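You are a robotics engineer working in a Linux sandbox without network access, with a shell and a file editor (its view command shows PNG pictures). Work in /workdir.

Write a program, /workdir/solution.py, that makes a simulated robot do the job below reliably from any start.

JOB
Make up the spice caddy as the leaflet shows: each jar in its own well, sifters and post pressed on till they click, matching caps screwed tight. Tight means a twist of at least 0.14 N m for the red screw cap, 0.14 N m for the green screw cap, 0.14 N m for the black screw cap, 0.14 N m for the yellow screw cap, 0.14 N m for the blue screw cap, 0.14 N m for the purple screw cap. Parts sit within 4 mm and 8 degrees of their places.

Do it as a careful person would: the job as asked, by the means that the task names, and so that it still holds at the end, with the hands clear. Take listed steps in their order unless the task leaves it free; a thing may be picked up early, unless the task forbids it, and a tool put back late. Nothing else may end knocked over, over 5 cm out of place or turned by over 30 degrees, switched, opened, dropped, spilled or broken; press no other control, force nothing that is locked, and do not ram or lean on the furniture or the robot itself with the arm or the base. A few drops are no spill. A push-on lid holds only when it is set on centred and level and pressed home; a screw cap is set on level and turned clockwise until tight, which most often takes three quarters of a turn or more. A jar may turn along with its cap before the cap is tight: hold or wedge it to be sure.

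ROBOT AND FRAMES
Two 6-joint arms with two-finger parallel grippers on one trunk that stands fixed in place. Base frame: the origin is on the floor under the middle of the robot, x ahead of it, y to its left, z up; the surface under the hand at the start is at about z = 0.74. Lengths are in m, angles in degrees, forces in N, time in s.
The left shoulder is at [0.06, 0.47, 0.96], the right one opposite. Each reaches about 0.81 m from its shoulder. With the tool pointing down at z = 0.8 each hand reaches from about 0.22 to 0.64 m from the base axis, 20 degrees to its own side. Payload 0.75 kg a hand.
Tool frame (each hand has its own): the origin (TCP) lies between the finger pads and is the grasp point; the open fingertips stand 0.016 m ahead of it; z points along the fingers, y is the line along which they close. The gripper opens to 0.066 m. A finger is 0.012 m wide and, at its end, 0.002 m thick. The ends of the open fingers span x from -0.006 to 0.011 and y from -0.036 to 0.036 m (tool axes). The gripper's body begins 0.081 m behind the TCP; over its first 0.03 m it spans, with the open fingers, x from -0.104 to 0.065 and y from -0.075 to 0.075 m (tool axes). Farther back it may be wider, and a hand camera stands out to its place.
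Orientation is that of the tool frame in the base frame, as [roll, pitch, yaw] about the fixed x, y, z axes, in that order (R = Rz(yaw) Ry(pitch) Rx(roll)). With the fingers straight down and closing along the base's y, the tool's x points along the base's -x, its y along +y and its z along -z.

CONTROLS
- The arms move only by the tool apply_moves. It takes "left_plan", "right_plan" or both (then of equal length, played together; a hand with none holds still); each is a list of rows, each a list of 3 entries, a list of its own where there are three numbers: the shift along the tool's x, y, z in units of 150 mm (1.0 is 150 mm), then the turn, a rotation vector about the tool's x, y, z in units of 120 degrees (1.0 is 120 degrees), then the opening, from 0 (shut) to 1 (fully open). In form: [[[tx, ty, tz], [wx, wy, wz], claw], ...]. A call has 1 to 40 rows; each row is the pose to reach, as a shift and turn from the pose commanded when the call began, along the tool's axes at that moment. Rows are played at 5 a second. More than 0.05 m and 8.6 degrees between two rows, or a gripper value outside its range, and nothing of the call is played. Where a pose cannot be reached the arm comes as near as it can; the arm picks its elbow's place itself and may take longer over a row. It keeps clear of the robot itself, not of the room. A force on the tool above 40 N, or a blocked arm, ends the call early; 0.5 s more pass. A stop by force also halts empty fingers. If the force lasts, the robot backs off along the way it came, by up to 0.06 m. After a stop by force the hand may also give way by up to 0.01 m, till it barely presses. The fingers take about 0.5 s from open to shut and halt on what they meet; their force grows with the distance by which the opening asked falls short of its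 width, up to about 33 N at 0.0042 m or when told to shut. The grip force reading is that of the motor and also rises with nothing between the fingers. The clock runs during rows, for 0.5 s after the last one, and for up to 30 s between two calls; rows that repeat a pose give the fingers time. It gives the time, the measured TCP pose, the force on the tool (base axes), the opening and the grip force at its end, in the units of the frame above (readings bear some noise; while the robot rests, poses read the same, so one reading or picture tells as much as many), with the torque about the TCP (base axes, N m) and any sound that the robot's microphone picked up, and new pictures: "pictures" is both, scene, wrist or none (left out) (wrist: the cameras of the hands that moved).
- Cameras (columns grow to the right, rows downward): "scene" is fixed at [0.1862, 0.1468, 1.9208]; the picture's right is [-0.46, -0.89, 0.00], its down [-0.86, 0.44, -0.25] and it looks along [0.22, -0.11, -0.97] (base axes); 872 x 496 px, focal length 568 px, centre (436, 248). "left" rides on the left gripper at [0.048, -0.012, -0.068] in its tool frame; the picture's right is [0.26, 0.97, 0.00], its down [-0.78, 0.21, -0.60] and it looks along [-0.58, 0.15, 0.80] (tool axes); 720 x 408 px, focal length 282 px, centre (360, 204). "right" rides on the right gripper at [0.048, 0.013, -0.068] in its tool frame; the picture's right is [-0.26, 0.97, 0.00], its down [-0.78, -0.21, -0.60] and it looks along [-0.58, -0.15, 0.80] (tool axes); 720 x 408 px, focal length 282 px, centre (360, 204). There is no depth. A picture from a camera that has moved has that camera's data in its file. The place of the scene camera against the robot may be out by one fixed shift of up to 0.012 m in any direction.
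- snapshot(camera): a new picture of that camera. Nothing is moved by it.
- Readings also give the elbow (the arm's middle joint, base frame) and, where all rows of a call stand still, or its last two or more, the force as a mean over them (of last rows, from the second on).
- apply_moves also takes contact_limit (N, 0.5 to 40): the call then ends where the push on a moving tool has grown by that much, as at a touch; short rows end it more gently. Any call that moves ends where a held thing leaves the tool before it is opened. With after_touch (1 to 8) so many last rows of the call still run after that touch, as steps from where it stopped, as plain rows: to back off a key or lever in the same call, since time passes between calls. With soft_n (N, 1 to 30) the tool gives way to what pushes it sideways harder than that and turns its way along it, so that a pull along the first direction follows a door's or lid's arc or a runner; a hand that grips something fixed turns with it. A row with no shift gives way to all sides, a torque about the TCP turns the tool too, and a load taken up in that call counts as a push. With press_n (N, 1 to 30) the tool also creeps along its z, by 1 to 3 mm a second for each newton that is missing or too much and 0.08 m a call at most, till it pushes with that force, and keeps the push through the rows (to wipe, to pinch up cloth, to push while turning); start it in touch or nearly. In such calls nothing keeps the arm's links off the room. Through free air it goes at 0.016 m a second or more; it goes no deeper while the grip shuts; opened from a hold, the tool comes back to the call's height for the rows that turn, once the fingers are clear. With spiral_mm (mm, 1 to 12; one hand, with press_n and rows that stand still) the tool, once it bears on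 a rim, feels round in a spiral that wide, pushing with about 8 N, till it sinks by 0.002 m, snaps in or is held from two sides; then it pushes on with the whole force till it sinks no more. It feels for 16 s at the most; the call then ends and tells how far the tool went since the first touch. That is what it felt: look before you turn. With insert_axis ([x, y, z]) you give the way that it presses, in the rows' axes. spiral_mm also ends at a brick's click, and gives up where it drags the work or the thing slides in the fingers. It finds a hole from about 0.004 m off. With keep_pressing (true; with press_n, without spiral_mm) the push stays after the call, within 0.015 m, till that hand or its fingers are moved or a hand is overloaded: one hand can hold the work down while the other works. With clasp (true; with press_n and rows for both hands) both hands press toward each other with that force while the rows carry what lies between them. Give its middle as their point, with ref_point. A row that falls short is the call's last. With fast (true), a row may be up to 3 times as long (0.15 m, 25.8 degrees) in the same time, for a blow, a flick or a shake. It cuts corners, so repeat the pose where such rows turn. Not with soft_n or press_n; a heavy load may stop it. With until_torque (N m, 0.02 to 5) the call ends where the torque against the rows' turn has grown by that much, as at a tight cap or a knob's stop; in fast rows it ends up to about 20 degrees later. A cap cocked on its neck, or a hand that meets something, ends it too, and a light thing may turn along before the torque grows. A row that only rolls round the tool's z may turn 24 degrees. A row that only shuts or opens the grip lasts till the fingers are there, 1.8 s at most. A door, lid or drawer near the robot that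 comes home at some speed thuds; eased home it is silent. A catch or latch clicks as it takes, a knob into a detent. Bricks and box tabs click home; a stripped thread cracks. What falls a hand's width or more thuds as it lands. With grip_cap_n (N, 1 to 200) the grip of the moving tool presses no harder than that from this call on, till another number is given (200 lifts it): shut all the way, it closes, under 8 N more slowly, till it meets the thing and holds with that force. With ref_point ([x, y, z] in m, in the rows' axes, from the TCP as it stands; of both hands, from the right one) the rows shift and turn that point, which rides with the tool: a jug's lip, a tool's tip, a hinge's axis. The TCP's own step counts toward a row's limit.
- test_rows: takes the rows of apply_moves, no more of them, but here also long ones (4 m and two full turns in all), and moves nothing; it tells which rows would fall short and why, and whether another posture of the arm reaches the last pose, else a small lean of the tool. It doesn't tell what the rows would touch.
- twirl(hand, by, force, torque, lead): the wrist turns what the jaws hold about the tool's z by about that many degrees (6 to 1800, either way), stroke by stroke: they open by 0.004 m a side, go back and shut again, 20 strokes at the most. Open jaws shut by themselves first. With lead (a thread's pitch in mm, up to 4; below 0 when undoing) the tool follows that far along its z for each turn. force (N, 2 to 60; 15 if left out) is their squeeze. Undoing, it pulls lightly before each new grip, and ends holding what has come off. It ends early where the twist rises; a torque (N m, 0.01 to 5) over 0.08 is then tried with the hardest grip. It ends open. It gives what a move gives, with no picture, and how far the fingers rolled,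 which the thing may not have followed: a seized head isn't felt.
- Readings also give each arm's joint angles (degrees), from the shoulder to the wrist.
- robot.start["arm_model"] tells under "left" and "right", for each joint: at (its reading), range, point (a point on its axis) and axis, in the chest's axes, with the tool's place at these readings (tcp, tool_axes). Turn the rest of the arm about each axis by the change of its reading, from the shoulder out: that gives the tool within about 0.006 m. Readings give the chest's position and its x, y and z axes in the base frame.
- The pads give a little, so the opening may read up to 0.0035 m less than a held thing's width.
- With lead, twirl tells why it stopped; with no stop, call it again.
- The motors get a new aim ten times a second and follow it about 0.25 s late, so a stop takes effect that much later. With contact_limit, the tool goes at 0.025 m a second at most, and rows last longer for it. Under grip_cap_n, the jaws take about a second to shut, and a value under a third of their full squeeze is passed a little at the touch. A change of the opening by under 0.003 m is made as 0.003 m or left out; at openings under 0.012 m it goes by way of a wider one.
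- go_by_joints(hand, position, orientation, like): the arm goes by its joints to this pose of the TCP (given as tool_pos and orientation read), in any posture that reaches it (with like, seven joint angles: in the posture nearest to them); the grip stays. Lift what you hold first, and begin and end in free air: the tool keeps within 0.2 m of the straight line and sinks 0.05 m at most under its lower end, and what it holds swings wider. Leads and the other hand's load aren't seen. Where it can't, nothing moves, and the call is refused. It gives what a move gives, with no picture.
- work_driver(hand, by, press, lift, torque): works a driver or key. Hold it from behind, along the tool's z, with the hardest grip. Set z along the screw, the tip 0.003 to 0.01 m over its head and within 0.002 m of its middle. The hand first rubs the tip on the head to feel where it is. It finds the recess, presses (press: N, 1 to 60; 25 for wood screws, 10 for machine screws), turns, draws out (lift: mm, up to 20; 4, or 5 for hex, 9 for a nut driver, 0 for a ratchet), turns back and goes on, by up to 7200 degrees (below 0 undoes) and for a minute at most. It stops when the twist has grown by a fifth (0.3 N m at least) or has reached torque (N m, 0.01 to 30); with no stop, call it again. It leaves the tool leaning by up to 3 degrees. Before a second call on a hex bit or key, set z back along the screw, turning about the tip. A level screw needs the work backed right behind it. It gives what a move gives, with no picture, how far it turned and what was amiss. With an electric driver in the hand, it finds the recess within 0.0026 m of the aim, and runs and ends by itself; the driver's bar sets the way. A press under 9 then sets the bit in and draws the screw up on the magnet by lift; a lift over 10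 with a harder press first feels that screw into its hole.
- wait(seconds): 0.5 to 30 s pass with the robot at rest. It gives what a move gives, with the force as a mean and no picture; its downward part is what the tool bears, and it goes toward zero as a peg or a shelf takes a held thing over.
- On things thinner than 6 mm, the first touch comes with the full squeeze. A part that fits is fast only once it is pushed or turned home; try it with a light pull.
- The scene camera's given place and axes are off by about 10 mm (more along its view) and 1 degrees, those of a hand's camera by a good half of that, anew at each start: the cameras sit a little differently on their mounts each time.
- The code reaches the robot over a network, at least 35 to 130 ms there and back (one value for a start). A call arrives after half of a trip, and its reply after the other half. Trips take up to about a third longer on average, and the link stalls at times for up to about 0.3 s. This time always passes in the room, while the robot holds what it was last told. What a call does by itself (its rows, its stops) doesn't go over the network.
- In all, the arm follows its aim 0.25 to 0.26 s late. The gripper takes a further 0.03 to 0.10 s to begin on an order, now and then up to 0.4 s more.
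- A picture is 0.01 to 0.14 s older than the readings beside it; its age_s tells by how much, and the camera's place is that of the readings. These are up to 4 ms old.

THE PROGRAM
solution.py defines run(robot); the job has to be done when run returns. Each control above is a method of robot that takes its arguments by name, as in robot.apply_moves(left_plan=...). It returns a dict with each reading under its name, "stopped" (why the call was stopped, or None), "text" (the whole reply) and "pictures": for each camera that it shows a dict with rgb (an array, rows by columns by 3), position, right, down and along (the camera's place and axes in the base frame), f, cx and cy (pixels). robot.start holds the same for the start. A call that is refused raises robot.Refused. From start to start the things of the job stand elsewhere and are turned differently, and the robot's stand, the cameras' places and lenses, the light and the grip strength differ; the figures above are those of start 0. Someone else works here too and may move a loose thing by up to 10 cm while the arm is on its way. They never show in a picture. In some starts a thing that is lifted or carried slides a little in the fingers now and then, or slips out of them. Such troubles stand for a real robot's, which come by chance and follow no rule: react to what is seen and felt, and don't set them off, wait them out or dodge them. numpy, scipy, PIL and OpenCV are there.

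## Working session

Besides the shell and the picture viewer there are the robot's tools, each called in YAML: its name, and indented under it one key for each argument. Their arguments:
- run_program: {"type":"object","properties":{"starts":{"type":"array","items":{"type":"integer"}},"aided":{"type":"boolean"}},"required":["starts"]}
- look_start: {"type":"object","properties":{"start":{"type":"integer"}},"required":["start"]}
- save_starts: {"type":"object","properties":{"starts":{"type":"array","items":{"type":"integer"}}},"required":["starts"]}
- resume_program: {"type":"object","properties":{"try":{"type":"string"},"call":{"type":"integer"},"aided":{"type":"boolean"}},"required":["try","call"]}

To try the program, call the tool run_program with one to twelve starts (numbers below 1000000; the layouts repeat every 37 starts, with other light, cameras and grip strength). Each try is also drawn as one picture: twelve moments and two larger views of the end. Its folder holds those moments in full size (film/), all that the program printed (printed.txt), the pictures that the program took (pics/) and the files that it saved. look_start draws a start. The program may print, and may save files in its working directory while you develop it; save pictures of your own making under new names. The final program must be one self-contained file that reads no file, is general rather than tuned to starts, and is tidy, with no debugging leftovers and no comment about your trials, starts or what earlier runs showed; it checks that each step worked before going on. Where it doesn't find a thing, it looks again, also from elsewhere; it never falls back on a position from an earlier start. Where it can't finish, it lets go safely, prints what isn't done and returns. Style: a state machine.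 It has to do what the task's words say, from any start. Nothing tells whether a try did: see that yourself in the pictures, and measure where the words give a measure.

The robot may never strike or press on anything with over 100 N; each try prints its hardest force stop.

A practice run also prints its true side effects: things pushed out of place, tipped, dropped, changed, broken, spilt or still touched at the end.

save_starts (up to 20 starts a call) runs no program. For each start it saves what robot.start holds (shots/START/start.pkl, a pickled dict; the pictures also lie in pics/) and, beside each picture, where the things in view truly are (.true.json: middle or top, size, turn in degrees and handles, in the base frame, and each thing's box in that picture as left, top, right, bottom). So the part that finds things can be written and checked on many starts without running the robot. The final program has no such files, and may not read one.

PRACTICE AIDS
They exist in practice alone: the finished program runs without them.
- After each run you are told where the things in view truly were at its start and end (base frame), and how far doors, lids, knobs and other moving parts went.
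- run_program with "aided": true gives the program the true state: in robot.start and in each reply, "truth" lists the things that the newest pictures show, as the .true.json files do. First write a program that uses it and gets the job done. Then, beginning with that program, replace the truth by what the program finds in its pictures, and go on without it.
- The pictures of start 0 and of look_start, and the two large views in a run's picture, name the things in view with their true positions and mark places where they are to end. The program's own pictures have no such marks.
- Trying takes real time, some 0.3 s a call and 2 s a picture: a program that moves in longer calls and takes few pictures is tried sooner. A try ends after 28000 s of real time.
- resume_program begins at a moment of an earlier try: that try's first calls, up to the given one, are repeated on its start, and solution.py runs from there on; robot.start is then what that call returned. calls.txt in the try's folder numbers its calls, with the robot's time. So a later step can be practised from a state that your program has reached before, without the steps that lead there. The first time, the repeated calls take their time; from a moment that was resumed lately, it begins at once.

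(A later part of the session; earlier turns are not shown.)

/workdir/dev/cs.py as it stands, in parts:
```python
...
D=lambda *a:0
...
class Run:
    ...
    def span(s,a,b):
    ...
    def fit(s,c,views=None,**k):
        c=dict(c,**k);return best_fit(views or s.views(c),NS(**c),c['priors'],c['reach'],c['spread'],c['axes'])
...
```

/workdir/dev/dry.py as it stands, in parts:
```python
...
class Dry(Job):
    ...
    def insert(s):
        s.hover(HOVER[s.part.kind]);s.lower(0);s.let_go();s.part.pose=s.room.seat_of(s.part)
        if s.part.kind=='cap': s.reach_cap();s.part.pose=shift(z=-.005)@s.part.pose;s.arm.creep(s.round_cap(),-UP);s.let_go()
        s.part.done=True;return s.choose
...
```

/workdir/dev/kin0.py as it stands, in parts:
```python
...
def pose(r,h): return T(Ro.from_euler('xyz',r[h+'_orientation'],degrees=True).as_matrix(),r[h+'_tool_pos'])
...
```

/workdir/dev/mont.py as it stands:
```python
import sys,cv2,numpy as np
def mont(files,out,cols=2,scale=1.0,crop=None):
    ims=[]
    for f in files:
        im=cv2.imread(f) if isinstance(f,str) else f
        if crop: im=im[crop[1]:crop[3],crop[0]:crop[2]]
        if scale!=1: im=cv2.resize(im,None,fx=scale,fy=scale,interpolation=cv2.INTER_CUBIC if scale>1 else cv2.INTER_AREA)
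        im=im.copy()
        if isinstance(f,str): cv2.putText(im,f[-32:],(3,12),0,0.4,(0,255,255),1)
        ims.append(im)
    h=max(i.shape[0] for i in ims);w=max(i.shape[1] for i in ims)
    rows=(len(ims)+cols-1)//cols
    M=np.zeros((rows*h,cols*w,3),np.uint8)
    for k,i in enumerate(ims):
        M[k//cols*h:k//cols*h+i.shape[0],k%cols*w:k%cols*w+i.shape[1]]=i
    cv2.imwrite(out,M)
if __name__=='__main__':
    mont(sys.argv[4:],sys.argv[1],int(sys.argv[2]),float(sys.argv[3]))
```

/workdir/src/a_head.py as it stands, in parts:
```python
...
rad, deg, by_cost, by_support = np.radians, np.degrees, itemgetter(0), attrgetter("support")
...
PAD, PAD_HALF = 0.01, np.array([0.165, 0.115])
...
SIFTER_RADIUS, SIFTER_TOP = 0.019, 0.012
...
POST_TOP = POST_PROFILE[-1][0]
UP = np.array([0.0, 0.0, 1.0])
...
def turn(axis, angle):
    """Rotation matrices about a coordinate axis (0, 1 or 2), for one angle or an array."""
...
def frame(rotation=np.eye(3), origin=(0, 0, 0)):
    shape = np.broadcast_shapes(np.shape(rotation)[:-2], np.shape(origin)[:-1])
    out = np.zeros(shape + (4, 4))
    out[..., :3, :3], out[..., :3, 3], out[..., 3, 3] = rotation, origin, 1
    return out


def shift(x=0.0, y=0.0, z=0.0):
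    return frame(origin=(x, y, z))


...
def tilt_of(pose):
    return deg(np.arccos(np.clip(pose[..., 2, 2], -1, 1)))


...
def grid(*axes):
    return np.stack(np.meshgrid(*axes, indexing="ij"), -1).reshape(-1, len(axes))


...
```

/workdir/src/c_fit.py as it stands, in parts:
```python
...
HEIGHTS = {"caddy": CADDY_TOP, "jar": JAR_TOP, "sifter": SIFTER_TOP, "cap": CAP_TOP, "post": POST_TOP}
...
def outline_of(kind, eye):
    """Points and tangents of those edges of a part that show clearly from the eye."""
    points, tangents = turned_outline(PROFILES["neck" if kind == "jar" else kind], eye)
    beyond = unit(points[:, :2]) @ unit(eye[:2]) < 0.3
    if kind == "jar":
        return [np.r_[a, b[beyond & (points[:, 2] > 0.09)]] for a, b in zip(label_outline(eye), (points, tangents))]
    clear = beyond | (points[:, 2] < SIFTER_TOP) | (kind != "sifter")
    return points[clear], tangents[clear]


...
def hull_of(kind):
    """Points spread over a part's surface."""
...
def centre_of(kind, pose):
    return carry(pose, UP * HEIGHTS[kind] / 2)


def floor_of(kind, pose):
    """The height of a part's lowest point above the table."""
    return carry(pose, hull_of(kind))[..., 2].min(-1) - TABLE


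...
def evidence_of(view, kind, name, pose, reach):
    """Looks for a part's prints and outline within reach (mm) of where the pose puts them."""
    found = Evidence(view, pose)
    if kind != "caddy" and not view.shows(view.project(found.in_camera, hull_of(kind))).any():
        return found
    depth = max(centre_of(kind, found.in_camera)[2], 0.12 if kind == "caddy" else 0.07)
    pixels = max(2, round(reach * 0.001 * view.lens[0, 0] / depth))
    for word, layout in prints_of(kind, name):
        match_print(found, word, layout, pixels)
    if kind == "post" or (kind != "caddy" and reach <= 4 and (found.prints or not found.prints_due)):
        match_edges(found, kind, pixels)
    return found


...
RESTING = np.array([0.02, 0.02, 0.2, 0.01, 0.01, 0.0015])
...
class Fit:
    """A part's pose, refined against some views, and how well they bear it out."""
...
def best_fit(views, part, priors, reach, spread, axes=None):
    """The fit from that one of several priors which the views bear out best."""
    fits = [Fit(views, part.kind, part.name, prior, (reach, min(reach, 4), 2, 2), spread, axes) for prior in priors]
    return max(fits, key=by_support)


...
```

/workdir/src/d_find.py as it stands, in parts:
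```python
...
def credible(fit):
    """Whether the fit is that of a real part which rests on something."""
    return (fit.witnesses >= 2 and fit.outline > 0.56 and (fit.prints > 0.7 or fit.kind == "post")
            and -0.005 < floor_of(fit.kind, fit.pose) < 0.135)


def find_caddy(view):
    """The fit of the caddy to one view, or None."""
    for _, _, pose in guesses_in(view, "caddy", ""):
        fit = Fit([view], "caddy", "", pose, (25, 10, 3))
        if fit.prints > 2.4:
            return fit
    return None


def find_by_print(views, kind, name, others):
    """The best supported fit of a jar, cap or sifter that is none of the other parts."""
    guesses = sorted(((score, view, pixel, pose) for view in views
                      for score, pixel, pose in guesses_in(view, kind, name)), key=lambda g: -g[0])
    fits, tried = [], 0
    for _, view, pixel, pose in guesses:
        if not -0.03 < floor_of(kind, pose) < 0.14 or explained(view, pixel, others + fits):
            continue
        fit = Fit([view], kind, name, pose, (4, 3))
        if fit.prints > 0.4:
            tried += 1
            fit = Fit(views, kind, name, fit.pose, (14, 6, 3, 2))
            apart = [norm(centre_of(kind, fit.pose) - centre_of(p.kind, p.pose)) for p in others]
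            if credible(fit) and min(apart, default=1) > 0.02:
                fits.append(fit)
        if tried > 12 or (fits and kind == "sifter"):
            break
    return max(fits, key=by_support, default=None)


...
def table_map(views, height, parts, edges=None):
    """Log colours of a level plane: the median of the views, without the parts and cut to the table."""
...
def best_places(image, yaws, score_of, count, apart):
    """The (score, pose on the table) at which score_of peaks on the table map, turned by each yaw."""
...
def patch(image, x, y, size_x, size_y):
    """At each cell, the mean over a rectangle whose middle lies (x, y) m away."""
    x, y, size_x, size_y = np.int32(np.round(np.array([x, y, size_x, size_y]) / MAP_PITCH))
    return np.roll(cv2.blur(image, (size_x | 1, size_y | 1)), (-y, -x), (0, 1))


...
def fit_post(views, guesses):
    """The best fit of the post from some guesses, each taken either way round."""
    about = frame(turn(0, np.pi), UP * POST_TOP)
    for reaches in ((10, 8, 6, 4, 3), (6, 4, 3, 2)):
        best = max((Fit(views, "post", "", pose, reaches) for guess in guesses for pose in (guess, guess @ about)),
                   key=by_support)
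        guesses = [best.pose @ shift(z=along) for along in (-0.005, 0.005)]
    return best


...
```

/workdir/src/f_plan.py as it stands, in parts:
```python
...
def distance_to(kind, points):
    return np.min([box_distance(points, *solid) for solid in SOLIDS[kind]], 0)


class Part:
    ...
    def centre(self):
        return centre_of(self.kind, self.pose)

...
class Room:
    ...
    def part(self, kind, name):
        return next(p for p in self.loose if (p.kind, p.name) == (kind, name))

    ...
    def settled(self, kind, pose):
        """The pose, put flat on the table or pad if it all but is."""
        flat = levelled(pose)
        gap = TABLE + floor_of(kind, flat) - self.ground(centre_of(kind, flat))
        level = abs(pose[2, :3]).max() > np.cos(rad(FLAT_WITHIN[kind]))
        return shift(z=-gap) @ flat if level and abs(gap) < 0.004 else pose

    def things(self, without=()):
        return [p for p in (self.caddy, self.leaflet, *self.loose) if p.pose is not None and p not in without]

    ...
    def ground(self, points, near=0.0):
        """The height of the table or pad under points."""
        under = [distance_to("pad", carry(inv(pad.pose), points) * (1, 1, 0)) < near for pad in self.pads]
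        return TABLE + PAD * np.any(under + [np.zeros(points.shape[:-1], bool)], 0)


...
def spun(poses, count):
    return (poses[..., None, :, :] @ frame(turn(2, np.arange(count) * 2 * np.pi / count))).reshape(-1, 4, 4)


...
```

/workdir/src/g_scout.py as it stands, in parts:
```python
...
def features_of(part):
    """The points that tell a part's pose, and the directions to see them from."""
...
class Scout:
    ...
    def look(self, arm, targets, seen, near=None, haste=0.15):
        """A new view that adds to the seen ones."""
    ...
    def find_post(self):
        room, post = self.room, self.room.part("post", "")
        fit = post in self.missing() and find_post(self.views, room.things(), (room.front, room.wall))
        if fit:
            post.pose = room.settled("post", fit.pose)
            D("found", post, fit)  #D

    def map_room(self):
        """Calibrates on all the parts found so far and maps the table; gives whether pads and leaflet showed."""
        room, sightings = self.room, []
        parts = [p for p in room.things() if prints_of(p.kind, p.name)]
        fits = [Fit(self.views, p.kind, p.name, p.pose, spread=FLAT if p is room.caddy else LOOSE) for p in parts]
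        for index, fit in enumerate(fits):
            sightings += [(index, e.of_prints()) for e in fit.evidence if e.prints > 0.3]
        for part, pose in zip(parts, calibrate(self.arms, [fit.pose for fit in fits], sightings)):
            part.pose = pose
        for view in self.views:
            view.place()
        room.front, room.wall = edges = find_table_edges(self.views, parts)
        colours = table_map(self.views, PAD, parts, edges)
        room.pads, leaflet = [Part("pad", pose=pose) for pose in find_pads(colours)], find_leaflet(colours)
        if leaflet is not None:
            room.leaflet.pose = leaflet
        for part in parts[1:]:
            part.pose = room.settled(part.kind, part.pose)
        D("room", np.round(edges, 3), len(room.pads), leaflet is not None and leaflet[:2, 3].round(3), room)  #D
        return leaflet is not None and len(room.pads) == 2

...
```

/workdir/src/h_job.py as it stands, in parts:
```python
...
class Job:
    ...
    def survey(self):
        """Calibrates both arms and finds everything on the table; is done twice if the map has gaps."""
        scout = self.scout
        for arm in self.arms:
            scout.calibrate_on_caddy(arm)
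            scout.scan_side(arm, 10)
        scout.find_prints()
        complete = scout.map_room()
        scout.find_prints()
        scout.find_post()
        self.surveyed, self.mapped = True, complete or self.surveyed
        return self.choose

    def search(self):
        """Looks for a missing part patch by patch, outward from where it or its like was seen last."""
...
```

View /workdir/v/a.png

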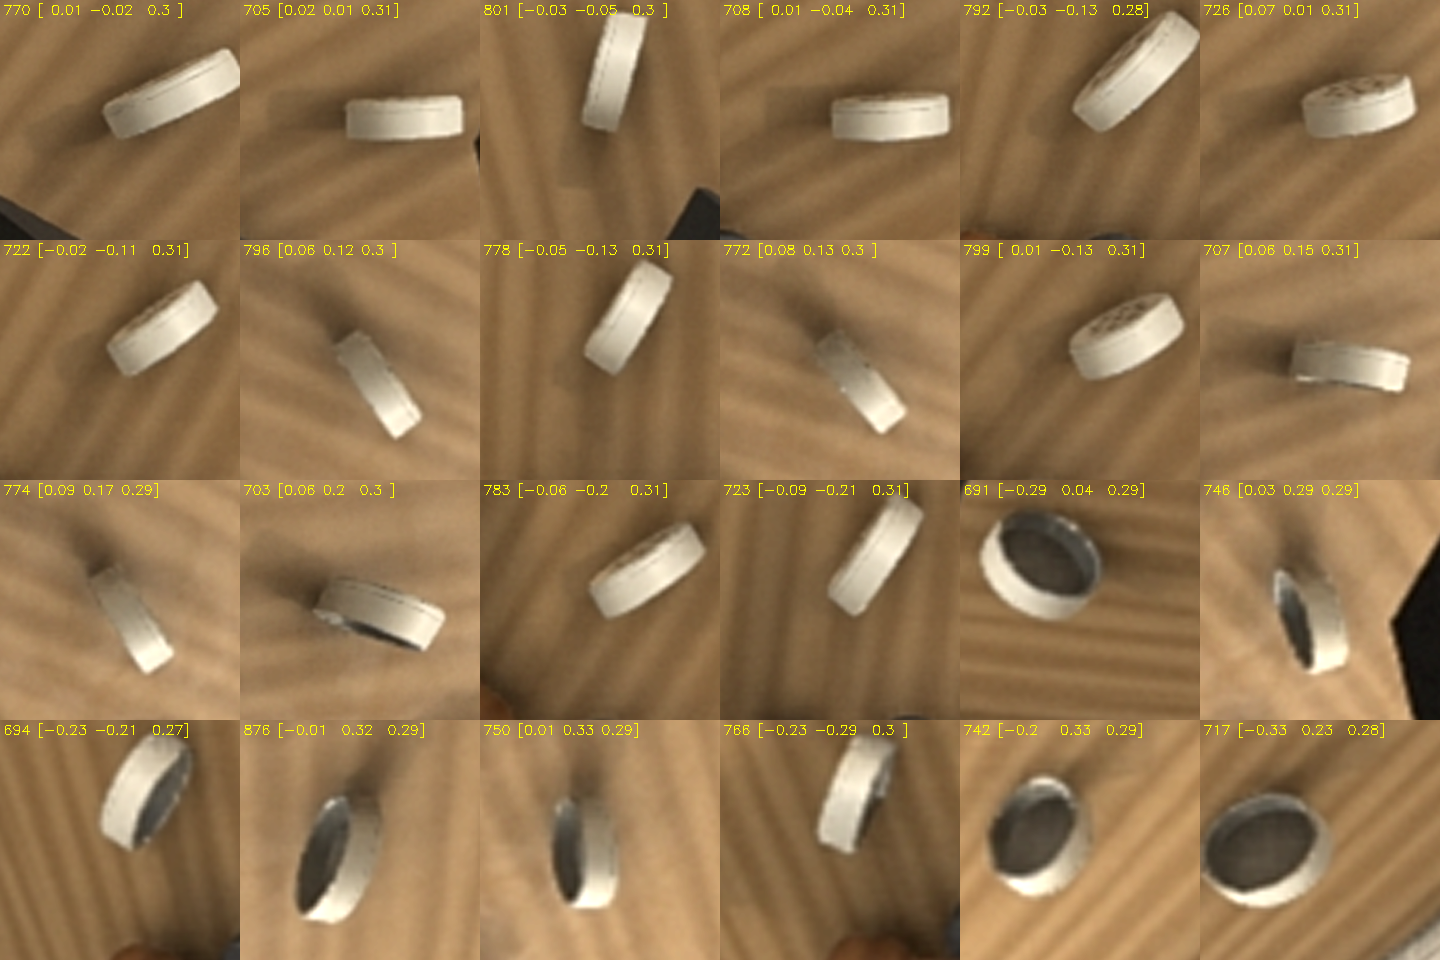

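```bash
cd /workdir; pkill -f dry.py; cat > /tmp/e1.py <<'E'
import sys; sys.path.insert(0,'/workdir')
from dev.ed import *
sub('c','''    clear = beyond | (points[:, 2] < SIFTER_TOP) | (kind != "sifter")
''','''    clear = beyond | (points[:, 2] < SIFTER_TOP) | (kind != "sifter") | (eye[2] < SIFTER_TOP)
''')
sub('c','''    if kind == "post" or (kind != "caddy" and reach <= 4 and (found.prints or not found.prints_due)):''',
'''    if kind != "caddy" and (not name or (reach <= 4 and (found.prints or not found.prints_due))):''')
sub('c','''def floor_of(''','''def end_for_end(kind, pose):
    """A pose, and the same with the part the other way round."""
    return np.array([pose, pose @ frame(turn(0, np.pi), UP * HEIGHTS[kind])])


def on_its_side(kind):
    """The pose of a part that lies on the origin, its top toward -x."""
    return frame(turn(1, -np.pi / 2), UP * hull_of(kind)[:, 0].max()) @ shift(z=-HEIGHTS[kind] / 2)


def floor_of(''')
sub('d','''(fit.prints > 0.7 or fit.kind == "post")''','''(fit.prints > 0.7 or not fit.name)''')
sub('d','''    about = frame(turn(0, np.pi), UP * POST_TOP)
''','')
sub('d','''        best = max((Fit(views, "post", "", pose, reaches) for guess in guesses for pose in (guess, guess @ about)),
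''','''        best = max((Fit(views, "post", "", pose, reaches) for guess in guesses for pose in end_for_end("post", guess)),
''')
open('/workdir/src/d_find.py','a').write('''

def find_tumbled(views, kind, others, edges):
    """The fit of a sifter's or cap's outline, flat or on edge, at a spot that stands out from the table."""
    def blob(image):
        around = [patch(image, *spot, 0.02, 0.02) for spot in 0.042 * turn(2, np.arange(8) * np.pi / 4)[:, :2, 0]]
        return np.sort(norm(patch(image, 0, 0, 0.02, 0.02) - np.array(around), axis=3), 0)[1]

    stances = np.r_[[np.eye(4)], frame(turn(2, rad(range(0, 180, 20)))) @ on_its_side(kind)]
    for _, place in best_places(table_map(views, 0.022, others, edges), [0], blob, 5, 11):
        best = max((Fit(views, kind, "", pose, (10, 8, 6, 4, 3, 2)) for pose in place @ shift(z=PAD / 2) @ stances),
                   key=by_support)
        D("  blob", _.round(2), place[:2, 3].round(3), best)  #D
        if credible(best) and stands_apart(best, others):
            return best
    return None
''')
sub('d','''            apart = [norm(centre_of(kind, fit.pose) - centre_of(p.kind, p.pose)) for p in others]
            if credible(fit) and min(apart, default=1) > 0.02:
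''','''            if credible(fit) and stands_apart(fit, others):
''')
sub('d','''def find_caddy(''','''def stands_apart(fit, others):
    return all(norm(centre_of(fit.kind, fit.pose) - other.centre) > 0.02 for other in others)


def find_caddy(''')
E
python3 /tmp/e1.py; cat > dev/t403.py <<'E'
from cs import *
import cs
def F(a): return 'p%.1f/%.1f o%.2f/%d w%d %s t%.0f' % (a.prints, a.prints_due, a.outline, a.edges_due, a.witnesses, centre_of(a.kind, a.pose).round(3), tilt_of(a.pose))+str(a.pose[:3,2].round(2)) if isinstance(a,Fit) else a
cs.D=lambda *a:print(*map(F,a))
r=Run('032_start403')
vs=r.span(677,810)
room,arms=r.room(677)
for k in range(4,len(vs),4):
    t=time.time();f=find_tumbled(vs[max(0,k-8):k],'sifter',room.things(),(room.front,room.wall));print(k,vs[k-1].n,F(f),round(time.time()-t,1))
E
cd dev; python3 t403.py
```

```text
  blob 3.49 [0.256 0.14 ] p0.0/0.0 o0.45/89 w1 [0.26  0.125 0.754] t117[ 0.89 -0.01 -0.45]
  blob 2.66 [0.256 0.1  ] p0.0/0.0 o0.38/107 w1 [0.25  0.107 0.76 ] t63[-0.89  0.    0.45]
  blob 0.98 [0.604 0.232] p0.0/0.0 o0.91/49 w1 [0.613 0.224 0.754] t90[ 0.9  -0.43  0.01]
  blob 0.91 [0.476 0.312] p0.0/0.0 o0.36/175 w1 [0.487 0.313 0.736] t83[-0.22 -0.97  0.12]
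  blob 0.9 [ 0.528 -0.084] p0.0/0.0 o0.66/80 w2 [ 0.54 -0.11  0.74] t17[ 0.28 -0.06  0.96]
4 685 None 0.7
  blob 2.77 [0.256 0.132] p0.0/0.0 o0.33/178 w0 [0.238 0.11  0.743] t52[-0.78  0.05  0.62]
  blob 1.09 [0.256 0.216] p0.0/0.0 o0.51/82 w1 [0.212 0.203 0.718] t122[ 0.84 -0.05 -0.54]
  blob 1.01 [0.6   0.228] p0.0/0.0 o0.94/115 w3 [0.61  0.226 0.757] t90[ 0.89 -0.46  0.  ]Traceback (most recent call last):
  File "/workdir/dev/t403.py", line 9, in <module>
    t=time.time();f=find_tumbled(vs[max(0,k-8):k],'sifter',room.things(),(room.front,room.wall));print(k,vs[k-1].n,F(f),round(time.time()-t,1))
                    ~~~~~~~~~~~~^^^^^^^^^^^^^^^^^^^^^^^^^^^^^^^^^^^^^^^^^^^^^^^^^^^^^^^^^^^^^^^^
  File "/workdir/src/d_find.py", line 243, in find_tumbled
    if credible(best) and stands_apart(best, others):
                          ~~~~~~~~~~~~^^^^^^^^^^^^^^
  File "/workdir/src/d_find.py", line 86, in stands_apart
    return all(norm(centre_of(fit.kind, fit.pose) - other.centre) > 0.02 for other in others)
  File "/workdir/src/d_find.py", line 86, in <genexpr>
    return all(norm(centre_of(fit.kind, fit.pose) - other.centre) > 0.02 for other in others)
                                                    ^^^^^^^^^^^^
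  File "/workdir/src/f_plan.py", line 64, in centre
    return centre_of(self.kind, self.pose)
  File "/workdir/src/c_fit.py", line 105, in centre_of
    return carry(pose, UP * HEIGHTS[kind] / 2)
                            ~~~~~~~^^^^^^
KeyError: 'leaflet'
```

```bash
cd /workdir; cat > /tmp/e1.py <<'E'
import sys; sys.path.insert(0,'/workdir')
from dev.ed import *
sub('d','''            if credible(fit) and stands_apart(fit, others):
''','''            apart = [norm(centre_of(kind, fit.pose) - centre_of(p.kind, p.pose)) for p in others]
            if credible(fit) and min(apart, default=1) > 0.02:
''')
cut('d','def stands_apart','def find_caddy(','')
sub('d','''        if credible(best) and stands_apart(best, others):
''','''        apart = [distance_to(p.kind, centre_of(kind, inv(p.pose) @ best.pose)) for p in others]
        if credible(best) and best.outline > 0.7 and min(apart) > 0.003:
''')
E
python3 /tmp/e1.py; cd dev; python3 t403.py | awk '/blob/ && !/o0.[6-9]/ {next} {print}'
```

```text
  blob 0.98 [0.604 0.232] p0.0/0.0 o0.91/49 w1 [0.613 0.224 0.754] t90[ 0.9  -0.43  0.01]
  blob 0.9 [ 0.528 -0.084] p0.0/0.0 o0.66/80 w2 [ 0.54 -0.11  0.74] t17[ 0.28 -0.06  0.96]
4 685 None 0.8
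  blob 1.01 [0.6   0.228] p0.0/0.0 o0.94/115 w3 [0.61  0.226 0.757] t90[ 0.89 -0.46  0.  ]
8 693 p0.0/0.0 o0.94/115 w3 [0.61  0.226 0.757] t90[ 0.89 -0.46  0.  ] 0.6
12 700 None 1.3
16 708 None 1.2
20 717 None 1.6
24 726 None 1.4
28 734 None 1.1
  blob 1.15 [0.6   0.236] p0.0/0.0 o0.86/196 w4 [0.608 0.227 0.759] t89[ 0.89 -0.47  0.02]
32 742 p0.0/0.0 o0.86/196 w4 [0.608 0.227 0.759] t89[ 0.89 -0.47  0.02] 1.0
36 750 None 1.0
40 758 None 1.5
44 766 None 1.4
48 774 None 1.3
52 783 None 1.2
  blob 0.89 [0.604 0.224] p0.0/0.0 o0.85/190 w4 [0.608 0.227 0.759] t91[ 0.87 -0.49 -0.02]
56 791 p0.0/0.0 o0.85/190 w4 [0.608 0.227 0.759] t91[ 0.87 -0.49 -0.02] 0.8
60 801 None 1.2
64 808 None 1.0
```

```bash
cd /workdir/dev; python3 t403.py | sed -n '9,40p' | cut -c1-110; cat > t403b.py <<'E'
from cs import *
r=Run('032_start403')
vs=r.span(677,810)
room,arms=r.room(677);ims=[]
for k in range(12,60,8):
    col=table_map(vs[k-8:k],.022,room.things(),(room.front,room.wall));ims.append(np.uint8(np.clip((np.exp(col)-3)*1.4,0,255))[60:330,:,::-1])
mont(ims,'/workdir/v/a.png',6,1.5)
E
python3 t403b.py
```

```text
  blob 1.01 [0.6   0.228] p0.0/0.0 o0.94/115 w3 [0.61  0.226 0.757] t90[ 0.89 -0.46  0.  ]
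8 693 p0.0/0.0 o0.94/115 w3 [0.61  0.226 0.757] t90[ 0.89 -0.46  0.  ] 0.7
  blob 2.99 [0.256 0.056] p0.0/0.0 o0.21/123 w0 [0.279 0.064 0.778] t112[ 0.64 -0.67 -0.37]
  blob 2.56 [0.256 0.12 ] p0.0/0.0 o0.31/243 w0 [0.251 0.114 0.757] t53[-0.8  -0.02  0.6 ]
  blob 1.09 [0.5 0.3] p0.0/0.0 o0.33/352 w2 [0.493 0.303 0.761] t111[ 0.19 -0.91 -0.36]
  blob 0.97 [0.54  0.104] p0.0/0.0 o0.32/171 w1 [0.536 0.104 0.77 ] t92[ 0.46 -0.89 -0.03]
  blob 0.69 [0.272 0.692] p0.0/0.0 o0.43/96 w1 [0.251 0.719 0.73 ] t29[0.03 0.48 0.88]
12 700 None 1.4
  blob 3.5 [0.256 0.076] p0.0/0.0 o0.30/110 w0 [0.273 0.077 0.78 ] t53[-0.79  0.07  0.61]
  blob 1.25 [0.54  0.096] p0.0/0.0 o0.30/331 w0 [0.535 0.093 0.766] t111[ 0.02 -0.93 -0.36]
  blob 0.96 [ 0.556 -0.084] p0.0/0.0 o0.31/61 w0 [ 0.576 -0.     0.813] t74[-0.11 -0.95  0.28]
  blob 0.89 [ 0.604 -0.092] p0.0/0.0 o0.37/54 w0 [ 0.612 -0.087  0.769] t65[-0.89 -0.18  0.43]
  blob 0.88 [0.5   0.304] p0.0/0.0 o0.37/297 w3 [0.492 0.304 0.759] t112[ 0.17 -0.91 -0.37]
16 708 None 1.3
  blob 1.26 [0.544 0.1  ] p0.0/0.0 o0.38/326 w2 [0.548 0.095 0.764] t93[-0.99 -0.14 -0.05]
  blob 0.96 [ 0.556 -0.084] p0.0/0.0 o0.47/141 w2 [ 0.558 -0.076  0.761] t91[-0.05 -1.   -0.02]
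  blob 0.91 [ 0.604 -0.092] p0.0/0.0 o0.42/147 w2 [ 0.608 -0.091  0.762] t73[-0.95 -0.11  0.3 ]
  blob 0.88 [0.476 0.308] p0.0/0.0 o0.30/263 w0 [0.478 0.306 0.757] t23[-0.3   0.24  0.92]
  blob 0.86 [0.624 0.348] p0.0/0.0 o0.41/240 w1 [0.62  0.34  0.767] t81[-0.96  0.23  0.15]
20 717 None 1.6
  blob 1.19 [0.496 0.304] p0.0/0.0 o0.35/249 w0 [0.492 0.312 0.765] t96[-0.23 -0.97 -0.11]
  blob 1.14 [0.888 0.356] p0.0/0.0 o0.24/53 w0 [0.868 0.372 0.757] t30[-0.46  0.2   0.87]
  blob 1.14 [0.54  0.088] p0.0/0.0 o0.41/287 w1 [0.546 0.083 0.76 ] t101[-0.98 -0.   -0.19]
  blob 1.1 [ 0.548 -0.1  ] p0.0/0.0 o0.31/189 w1 [ 0.551 -0.091  0.751] t13[0.02 0.23 0.97]
  blob 0.95 [ 0.616 -0.108] p0.0/0.0 o0.33/183 w3 [ 0.618 -0.099  0.754] t10[0.04 0.16 0.99]
24 726 None 1.5
  blob 2.21 [0.26  0.024] p0.0/0.0 o0.43/17 w0 [0.276 0.027 0.787] t79[-0.98  0.02  0.2 ]
  blob 1.18 [0.476 0.304] p0.0/0.0 o0.36/221 w1 [0.484 0.307 0.77 ] t88[ 0.71 -0.7   0.04]
  blob 1.16 [0.54  0.088] p0.0/0.0 o0.29/190 w0 [0.541 0.092 0.771] t81[-0.98  0.09  0.15]
  blob 1.13 [0.888 0.356] p0.0/0.0 o0.46/61 w0 [0.815 0.337 0.777] t22[-0.33 -0.15  0.93]
  blob 0.96 [ 0.552 -0.096] p0.0/0.0 o0.28/128 w0 [ 0.555 -0.099  0.743] t10[0.16 0.07 0.98]
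28 734 None 1.2
```

View /workdir/v/a.png

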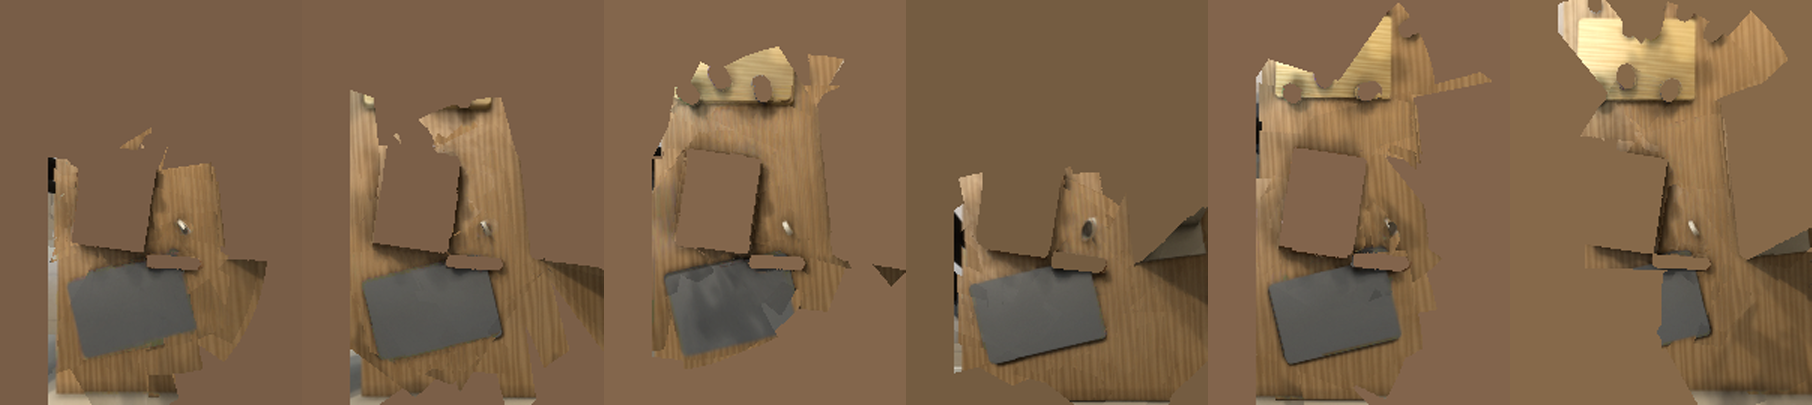

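```bash
cd /workdir; cat > /tmp/e1.py <<'E'
import sys; sys.path.insert(0,'/workdir')
from dev.ed import *
cut('d','def find_tumbled',None,'''def find_tumbled(views, kind, others, edges):
    """The fit of a sifter's or cap's outline, flat or on edge, at a spot that stands out from the table."""
    def blob(image):
        return patch(image, 0, 0, 0.028, 0.028) - patch(image, 0, 0, 0.08, 0.08)

    colours = table_map(views, 0.022, others, edges)
    colours -= cv2.medianBlur(np.uint8(colours * 45), 21) / 45
    oddness = np.minimum(norm(colours - 0.8 * colours.mean(2, keepdims=True), axis=2), 0.6)
    stances = np.r_[[np.eye(4)], frame(turn(2, rad(range(0, 180, 20)))) @ on_its_side(kind)]
    for _, place in best_places(oddness, [0], blob, 8, 11):
        best = max((Fit(views, kind, "", pose, (10, 8, 6, 4, 3, 2)) for pose in place @ shift(z=PAD / 2) @ stances),
                   key=by_support)
        D("  blob", _.round(2), place[:2, 3].round(3), best)  #D
        apart = [distance_to(p.kind, centre_of(kind, inv(p.pose) @ best.pose)) for p in others]
        if credible(best) and best.outline > 0.7 and min(apart) > 0.003:
            return best
    return None
''')
E
python3 /tmp/e1.py; cd dev; python3 t403.py | awk '/blob/ {n++} /blob/ && !/o0.[6-9]/ && !/\[0.6[01][0-9]* *0.2[123]/ {next} {print n, $0} !/blob/ {n=0}'
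```

```text
3   blob 0.23 [0.612 0.22 ] p0.0/0.0 o0.91/49 w1 [0.613 0.224 0.753] t90[ 0.9  -0.43  0.01]
4   blob 0.17 [ 0.304 -0.156] p0.0/0.0 o0.65/55 w1 [ 0.306 -0.104  0.788] t101[ 0.98  0.   -0.19]
8 4 685 None 0.9
2   blob 0.24 [0.612 0.224] p0.0/0.0 o0.94/115 w3 [0.61  0.226 0.757] t90[ 0.89 -0.45  0.  ]
2 8 693 p0.0/0.0 o0.94/115 w3 [0.61  0.226 0.757] t90[ 0.89 -0.45  0.  ] 0.4
4   blob 0.2 [0.608 0.224] p0.0/0.0 o0.86/170 w4 [0.606 0.226 0.76 ] t89[ 0.88 -0.48  0.02]
4 12 700 p0.0/0.0 o0.86/170 w4 [0.606 0.226 0.76 ] t89[ 0.88 -0.48  0.02] 0.9
2   blob 0.2 [0.26  0.328] p0.0/0.0 o0.66/139 w2 [0.242 0.324 0.73 ] t37[-0.6   0.03  0.8 ]
8   blob 0.15 [0.604 0.22 ] p0.0/0.0 o0.79/304 w6 [0.607 0.227 0.759] t90[ 0.87 -0.49 -0.  ]
8 16 708 p0.0/0.0 o0.79/304 w6 [0.607 0.227 0.759] t90[ 0.87 -0.49 -0.  ] 1.9
8 20 717 None 2.0
6   blob 0.17 [0.608 0.224] p0.0/0.0 o0.80/368 w8 [0.607 0.227 0.759] t88[-0.87  0.49  0.03]
6 24 726 p0.0/0.0 o0.80/368 w8 [0.607 0.227 0.759] t88[-0.87  0.49  0.03] 1.7
5   blob 0.18 [0.608 0.224] p0.0/0.0 o0.83/255 w5 [0.607 0.227 0.759] t89[-0.87  0.49  0.02]
5 28 734 p0.0/0.0 o0.83/255 w5 [0.607 0.227 0.759] t89[-0.87  0.49  0.02] 1.3
3   blob 0.19 [0.604 0.232] p0.0/0.0 o0.87/196 w4 [0.609 0.225 0.758] t88[ 0.87 -0.49  0.03]
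3 32 742 p0.0/0.0 o0.87/196 w4 [0.609 0.225 0.758] t88[ 0.87 -0.49  0.03] 1.0
4   blob 0.17 [0.604 0.232] p0.0/0.0 o0.92/261 w5 [0.608 0.227 0.759] t89[ 0.89 -0.46  0.01]
4 36 750 p0.0/0.0 o0.92/261 w5 [0.608 0.227 0.759] t89[ 0.89 -0.46  0.01] 1.3
8 40 758 None 2.0
6   blob 0.14 [0.608 0.224] p0.0/0.0 o0.93/109 w2 [0.609 0.226 0.759] t86[ 0.84 -0.54  0.08]
6 44 766 p0.0/0.0 o0.93/109 w2 [0.609 0.226 0.759] t86[ 0.84 -0.54  0.08] 1.5
8 48 774 None 1.8
7   blob 0.16 [0.608 0.224] p0.0/0.0 o0.82/215 w5 [0.607 0.227 0.759] t92[ 0.87 -0.49 -0.03]
7 52 783 p0.0/0.0 o0.82/215 w5 [0.607 0.227 0.759] t92[ 0.87 -0.49 -0.03] 1.4
3   blob 0.18 [0.608 0.224] p0.0/0.0 o0.86/190 w4 [0.608 0.227 0.759] t91[ 0.87 -0.49 -0.02]
3 56 791 p0.0/0.0 o0.86/190 w4 [0.608 0.227 0.759] t91[ 0.87 -0.49 -0.02] 0.5
3   blob 0.18 [0.608 0.224] p0.0/0.0 o0.85/279 w6 [0.607 0.226 0.759] t90[ 0.87 -0.5  -0.  ]
3 60 801 p0.0/0.0 o0.85/279 w6 [0.607 0.226 0.759] t90[ 0.87 -0.5  -0.  ] 1.0
6   blob 0.17 [0.608 0.224] p0.0/0.0 o0.83/194 w4 [0.608 0.227 0.76 ] t90[ 0.87 -0.49 -0.  ]
6 64 808 p0.0/0.0 o0.83/194 w4 [0.608 0.227 0.76 ] t90[ 0.87 -0.49 -0.  ] 0.7
```

```bash
cd /workdir; cat > /tmp/e1.py <<'E'
import sys; sys.path.insert(0,'/workdir')
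from dev.ed import *
sub('d','[0], blob, 8, 11)','[0], blob, 16, 11)')
sub('g','''    def map_room(self):''','''    def find_tumbled(self, arm, part):
        """Follows up an outline like the part's; an end that is seen to be without a print is the open one."""
        room, views = self.room, []
        fit = find_tumbled(self.views[-8:], part.kind, room.things(), (room.front, room.wall))
        if fit:
            part.pose = fit.pose
            try:
                for _ in range(6):
                    views.append(self.look(arm, features_of(part), views))
            finally:
                part.pose = None
            fit = Fit(views, part.kind, "", fit.pose)
            priors = spun(end_for_end(part.kind, fit.pose), 36 if part.kind == "cap" else 1)
            D("outline", part, fit)  #D
            if credible(fit):
                part.pose = room.settled(part.kind, best_fit(views, part, priors, 4, RESTING).pose)
                D("found", part, part.pose[:3, 2:].T.round(3))  #D

    def map_room(self):''')
sub('h','''            scout.find_post()
            if part.pose is not None:
''','''            scout.find_post()
            if part.pose is None and part.kind in ("sifter", "cap"):
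                scout.find_tumbled(self.arm, part)
            if part.pose is not None:
''')
E
python3 /tmp/e1.py; cd dev; cat > t404.py <<'E'
from cs import *
import cs
def F(a): return 'p%.1f/%.1f o%.2f/%d w%d %s t%.0f' % (a.prints, a.prints_due, a.outline, a.edges_due, a.witnesses, centre_of(a.kind, a.pose).round(3), tilt_of(a.pose)) if isinstance(a,Fit) else a
for d in sys.argv[1:]:
    r=Run(d);n=r.rooms[1]['n'];vs=[v for v in r.span(0,n) if v.arm.side=='right'][-8:];room,arms=r.room(n);E=(room.front,room.wall)
    print(d,'none:',[F(find_tumbled(vs,k,room.things(),E)) for k in('sifter','cap')])
    out=[]
    for p in room.loose[6:18]:
        f=find_tumbled(vs,p.kind,room.things([p]),E);out.append(f'{p.name[:3]}:'+('-' if not f else '%d/%d'%(norm(centre_of(p.kind,f.pose)-p.centre)*1e3,tilt_of(f.pose))))
    print('   ',*out,flush=True)
E
(python3 t404.py 032_start400 032_start401 032_start402 032_start404 032_start405 & python3 t404.py 032_start406 032_start407 032_start408 032_start409 032_start410 > /tmp/o2; wait; cat /tmp/o2)
```

```text
032_start400 none: [None, None]
    ONI:- SAL:- MUS:1/1 PEP:- THY:0/0 PAP:- ONI:- SAL:1/0 MUS:- PEP:- THY:1/2 PAP:1/2
032_start401 none: [None, None]
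    ONI:0/1 SAL:- MUS:4/22 PEP:- THY:- PAP:0/0 ONI:- SAL:- MUS:- PEP:0/1 THY:- PAP:-
032_start402 none: [None, None]
    ONI:- SAL:- MUS:- PEP:- THY:- PAP:- ONI:0/0 SAL:0/0 MUS:- PEP:- THY:0/0 PAP:1/2
032_start404 none: [None, None]
    ONI:- SAL:- MUS:1/1 PEP:- THY:- PAP:- ONI:1/2 SAL:0/1 MUS:- PEP:0/1 THY:- PAP:0/1
032_start405 none: [None, None]
    ONI:- SAL:2/20 MUS:2/1 PEP:1/3 THY:1/1 PAP:1/0 ONI:1/2 SAL:- MUS:- PEP:1/1 THY:- PAP:-
032_start406 none: [None, None]
    ONI:0/1 SAL:- MUS:- PEP:- THY:0/0 PAP:1/6 ONI:0/0 SAL:- MUS:- PEP:0/17 THY:1/1 PAP:-
032_start407 none: [None, None]
    ONI:0/1 SAL:- MUS:- PEP:0/0 THY:0/2 PAP:- ONI:- SAL:- MUS:0/1 PEP:1/1 THY:- PAP:-
032_start408 none: [None, None]
    ONI:1/1 SAL:0/0 MUS:- PEP:0/24 THY:- PAP:- ONI:1/1 SAL:1/2 MUS:0/2 PEP:0/1 THY:0/1 PAP:-
032_start409 none: [None, None]
    ONI:0/0 SAL:0/3 MUS:- PEP:- THY:- PAP:- ONI:- SAL:- MUS:- PEP:- THY:- PAP:-
032_start410 none: [None, None]
    ONI:1/0 SAL:- MUS:0/0 PEP:0/0 THY:- PAP:- ONI:0/1 SAL:- MUS:- PEP:- THY:0/2 PAP:0/2
```

```bash
cd /workdir/dev; cat > t405.py <<'E'
from cs import *
import cs
def F(a): return 'o%.2f/%d w%d t%.0f' % (a.outline, a.edges_due, a.witnesses, tilt_of(a.pose)) if isinstance(a,Fit) else a
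for d in sys.argv[1:]:
    r=Run(d);n=r.rooms[1]['n'];al=[v for v in r.span(0,n) if v.arm.side=='right'];room,arms=r.room(n);E=(room.front,room.wall)
    for p in room.loose[6:18]:
        vs=al[-8:];L=[];cs.D=lambda *a:L.append(a)
        f=find_tumbled(vs,p.kind,room.things([p]),E)
        if not f:
            g=Fit(vs,p.kind,'',p.pose)
            print(d[-3:],p,'true',F(g),'| cand',[(i,int(norm(a[2]-p.centre[:2])*1e3),F(a[3])) for i,a in enumerate(L) if norm(a[2]-p.centre[:2])<.03],flush=True)
E
(python3 t405.py 032_start402 032_start404 & python3 t405.py 032_start409 032_start407 > /tmp/o2; wait; cat /tmp/o2)
```

```text
402 onion sifter true o0.83/137 w4 t2 | cand [(0, 2, 'o0.61/135 w4 t23')]
402 salt sifter true o0.88/260 w7 t1 | cand [(4, 4, 'o0.57/267 w6 t23')]
402 mustard sifter true o0.82/116 w4 t1 | cand [(1, 5, 'o0.58/103 w2 t24')]
402 pepper sifter true o0.95/253 w7 t1 | cand [(1, 9, 'o0.55/260 w4 t23')]
402 thyme sifter true o0.92/218 w6 t1 | cand [(3, 6, 'o0.60/239 w6 t22')]
402 paprika sifter true o0.89/156 w4 t1 | cand [(2, 2, 'o0.56/154 w2 t26')]
402 mustard cap true o0.93/244 w5 t1 | cand [(0, 10, 'o0.58/250 w4 t98')]
402 pepper cap true o0.93/317 w7 t2 | cand [(0, 13, 'o0.43/325 w2 t80')]
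404 onion sifter true o0.52/57 w1 t13 | cand [(1, 14, 'o0.59/57 w1 t3')]
404 salt sifter true o0.88/253 w7 t3 | cand [(3, 3, 'o0.42/248 w2 t25')]
404 pepper sifter true o0.87/129 w4 t2 | cand [(1, 0, 'o0.65/126 w3 t24')]
404 thyme sifter true o0.88/121 w3 t0 | cand [(3, 1, 'o0.66/125 w3 t23')]
404 paprika sifter true o0.88/78 w2 t1 | cand [(3, 3, 'o0.66/89 w2 t88')]
404 mustard cap true o0.88/221 w5 t1 | cand [(1, 16, 'o0.40/196 w2 t85')]
404 thyme cap true o0.85/321 w6 t13 | cand [(3, 13, 'o0.34/327 w1 t86')]
409 mustard sifter true o0.85/41 w1 t1 | cand []
409 pepper sifter true o0.82/232 w5 t1 | cand [(2, 2, 'o0.57/249 w5 t24')]
409 thyme sifter true o0.92/245 w7 t1 | cand [(2, 1, 'o0.65/242 w6 t28')]
409 paprika sifter true o0.85/201 w5 t1 | cand [(2, 2, 'o0.59/197 w5 t24')]
409 onion cap true o0.90/321 w6 t1 | cand []
409 salt cap true o0.88/377 w7 t19 | cand [(1, 8, 'o0.54/354 w5 t16')]
409 mustard cap true o0.92/284 w5 t2 | cand [(1, 16, 'o0.38/295 w1 t95')]
409 pepper cap true o0.82/225 w4 t1 | cand [(2, 14, 'o0.34/235 w0 t87')]
409 thyme cap true o0.91/231 w5 t2 | cand []
409 paprika cap true o0.92/241 w5 t2 | cand [(2, 12, 'o0.46/241 w1 t75')]
407 salt sifter true o0.83/133 w4 t1 | cand [(2, 4, 'o0.52/137 w2 t24')]
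407 mustard sifter true o0.91/224 w6 t1 | cand [(2, 4, 'o0.60/239 w4 t22')]
407 paprika sifter true o0.80/46 w2 t3 | cand [(2, 15, 'o0.60/41 w1 t99')]
407 onion cap true o0.90/245 w5 t1 | cand [(2, 9, 'o0.45/249 w2 t28')]
407 salt cap true o0.92/259 w6 t1 | cand [(0, 12, 'o0.57/259 w3 t83')]
407 thyme cap true o0.93/294 w6 t2 | cand [(2, 16, 'o0.44/302 w2 t79')]
407 paprika cap true o0.95/261 w5 t2 | cand [(2, 15, 'o0.49/256 w2 t108')]
```

```bash
cd /workdir; cat > /tmp/e1.py <<'E'
import sys; sys.path.insert(0,'/workdir')
from dev.ed import *
cut('d','def find_tumbled',None,'''def find_tumbled(views, kind, room):
    """The fit of a sifter's or cap's outline, flat or on edge, at a spot that stands out from the table."""
    def blob(image):
        return patch(image, 0, 0, size, size) - patch(image, 0, 0, 0.08, 0.08)

    size, others = {"sifter": 0.028, "cap": 0.044}[kind], room.things()
    colours = table_map(views, 0.026, others, (room.front, room.wall))
    colours -= cv2.medianBlur(np.uint8(colours * 45), 25) / 45
    oddness = np.minimum(norm(colours - 0.8 * colours.mean(2, keepdims=True), axis=2), 0.6)
    stances = np.r_[[np.eye(4)], frame(turn(2, rad(range(0, 180, 20)))) @ on_its_side(kind)]
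    for _, place in best_places(oddness, [0], blob, 12, 11):
        place[2, 3] = room.ground(place[:3, 3])
        rough = [Fit(views, kind, "", pose, (12, 9, 6, 4), RESTING) for pose in place @ stances]
        nearby = frame(origin=grid((-.004, .004), (-.004, .004), (0,)))
        best = max((Fit(views, kind, "", pose, (6, 4, 3, 2), RESTING)
                    for fit in (rough[0], max(rough[1:], key=by_support)) for pose in nearby @ fit.pose), key=by_support)
        D("  blob", _.round(2), place[:2, 3].round(3), best)  #D
        apart = [distance_to(p.kind, centre_of(kind, inv(p.pose) @ best.pose)) for p in others]
        if credible(best) and best.outline > 0.7 and min(apart) > 0.003:
            return best
    return None
''')
sub('g','find_tumbled(self.views[-8:], part.kind, room.things(), (room.front, room.wall))','find_tumbled(self.views[-8:], part.kind, room)')
E
python3 /tmp/e1.py; cd dev; sed -i 's/room.things(),(room.front,room.wall))/room)/' t403.py; sed -i 's/find_tumbled(vs,k,room.things(),E)/find_tumbled(vs,k,room)/; s/f=find_tumbled(vs,p.kind,room.things(\[p\]),E)/P,p.pose=p.pose,None;f=find_tumbled(vs,p.kind,room);p.pose=P/' t404.py t405.py
(python3 t405.py 032_start402 032_start404; python3 t403.py | grep -v blob ) & python3 t405.py 032_start409 032_start407 032_start400 > /tmp/o2; wait; cat /tmp/o2
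```

```text
402 onion sifter true o0.83/137 w4 t2 | cand [(1, 2, 'o0.57/130 w3 t21')]
402 salt sifter true o0.88/260 w7 t1 | cand [(11, 4, 'o0.62/266 w7 t21')]
402 thyme sifter true o0.92/218 w6 t1 | cand []
404 onion sifter true o0.52/57 w1 t13 | cand [(1, 16, 'o0.68/54 w1 t89')]
404 thyme sifter true o0.88/121 w3 t0 | cand [(3, 4, 'o0.67/124 w2 t16')]
4 685 None 1.7
8 693 p0.0/0.0 o0.93/115 w3 [0.609 0.226 0.758] t90[ 0.89 -0.46  0.  ] 0.5
12 700 p0.0/0.0 o0.87/169 w4 [0.606 0.227 0.76 ] t89[ 0.88 -0.48  0.02] 1.1
16 708 p0.0/0.0 o0.78/305 w5 [0.607 0.227 0.759] t90[ 0.87 -0.49 -0.  ] 2.4
20 717 p0.0/0.0 o0.79/376 w8 [0.608 0.227 0.76 ] t90[ 0.88 -0.48  0.  ] 2.3
24 726 p0.0/0.0 o0.80/353 w8 [0.607 0.227 0.759] t92[ 0.87 -0.49 -0.04] 2.4
28 734 p0.0/0.0 o0.81/254 w5 [0.607 0.227 0.759] t88[-0.87  0.48  0.03] 2.0
32 742 p0.0/0.0 o0.88/196 w4 [0.609 0.225 0.758] t89[ 0.87 -0.49  0.02] 1.0
36 750 p0.0/0.0 o0.92/260 w5 [0.608 0.227 0.759] t89[ 0.89 -0.46  0.01] 2.1
40 758 None 3.7
44 766 None 3.1
48 774 p0.0/0.0 o0.77/80 w2 [0.491 0.378 0.758] t7[0.05 0.11 0.99] 1.8
52 783 p0.0/0.0 o0.81/230 w5 [0.607 0.227 0.759] t88[-0.87  0.48  0.04] 2.2
56 791 p0.0/0.0 o0.86/189 w4 [0.608 0.227 0.759] t92[ 0.87 -0.49 -0.03] 1.1
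60 801 p0.0/0.0 o0.86/279 w6 [0.608 0.227 0.759] t90[ 0.87 -0.5  -0.01] 0.8
64 808 p0.0/0.0 o0.83/194 w5 [0.608 0.227 0.76 ] t90[ 0.87 -0.49 -0.  ] 0.9
409 onion sifter true o0.92/236 w6 t1 | cand [(2, 2, 'o0.61/248 w5 t21')]
409 salt sifter true o0.84/167 w5 t3 | cand [(2, 3, 'o0.46/177 w2 t17')]
409 mustard sifter true o0.85/41 w1 t1 | cand []
409 thyme sifter true o0.92/245 w7 t1 | cand [(2, 5, 'o0.62/251 w6 t22')]
409 onion cap true o0.90/321 w6 t1 | cand [(0, 26, 'o0.42/328 w2 t79')]
409 salt cap true o0.88/377 w7 t19 | cand [(0, 6, 'o0.53/359 w5 t36')]
409 thyme cap true o0.91/231 w5 t2 | cand [(0, 23, 'o0.41/214 w2 t14')]
407 onion sifter true o0.89/258 w7 t1 | cand [(2, 16, 'o0.42/308 w2 t87')]
407 mustard sifter true o0.91/224 w6 t1 | cand [(2, 4, 'o0.62/244 w5 t21')]
407 thyme sifter true o0.82/152 w5 t2 | cand [(2, 5, 'o0.69/138 w3 t15')]
407 paprika sifter true o0.80/46 w2 t3 | cand [(2, 21, 'o0.41/56 w0 t4')]
400 thyme cap true o0.96/304 w7 t2 | cand [(3, 22, 'o0.54/305 w4 t82')]
```

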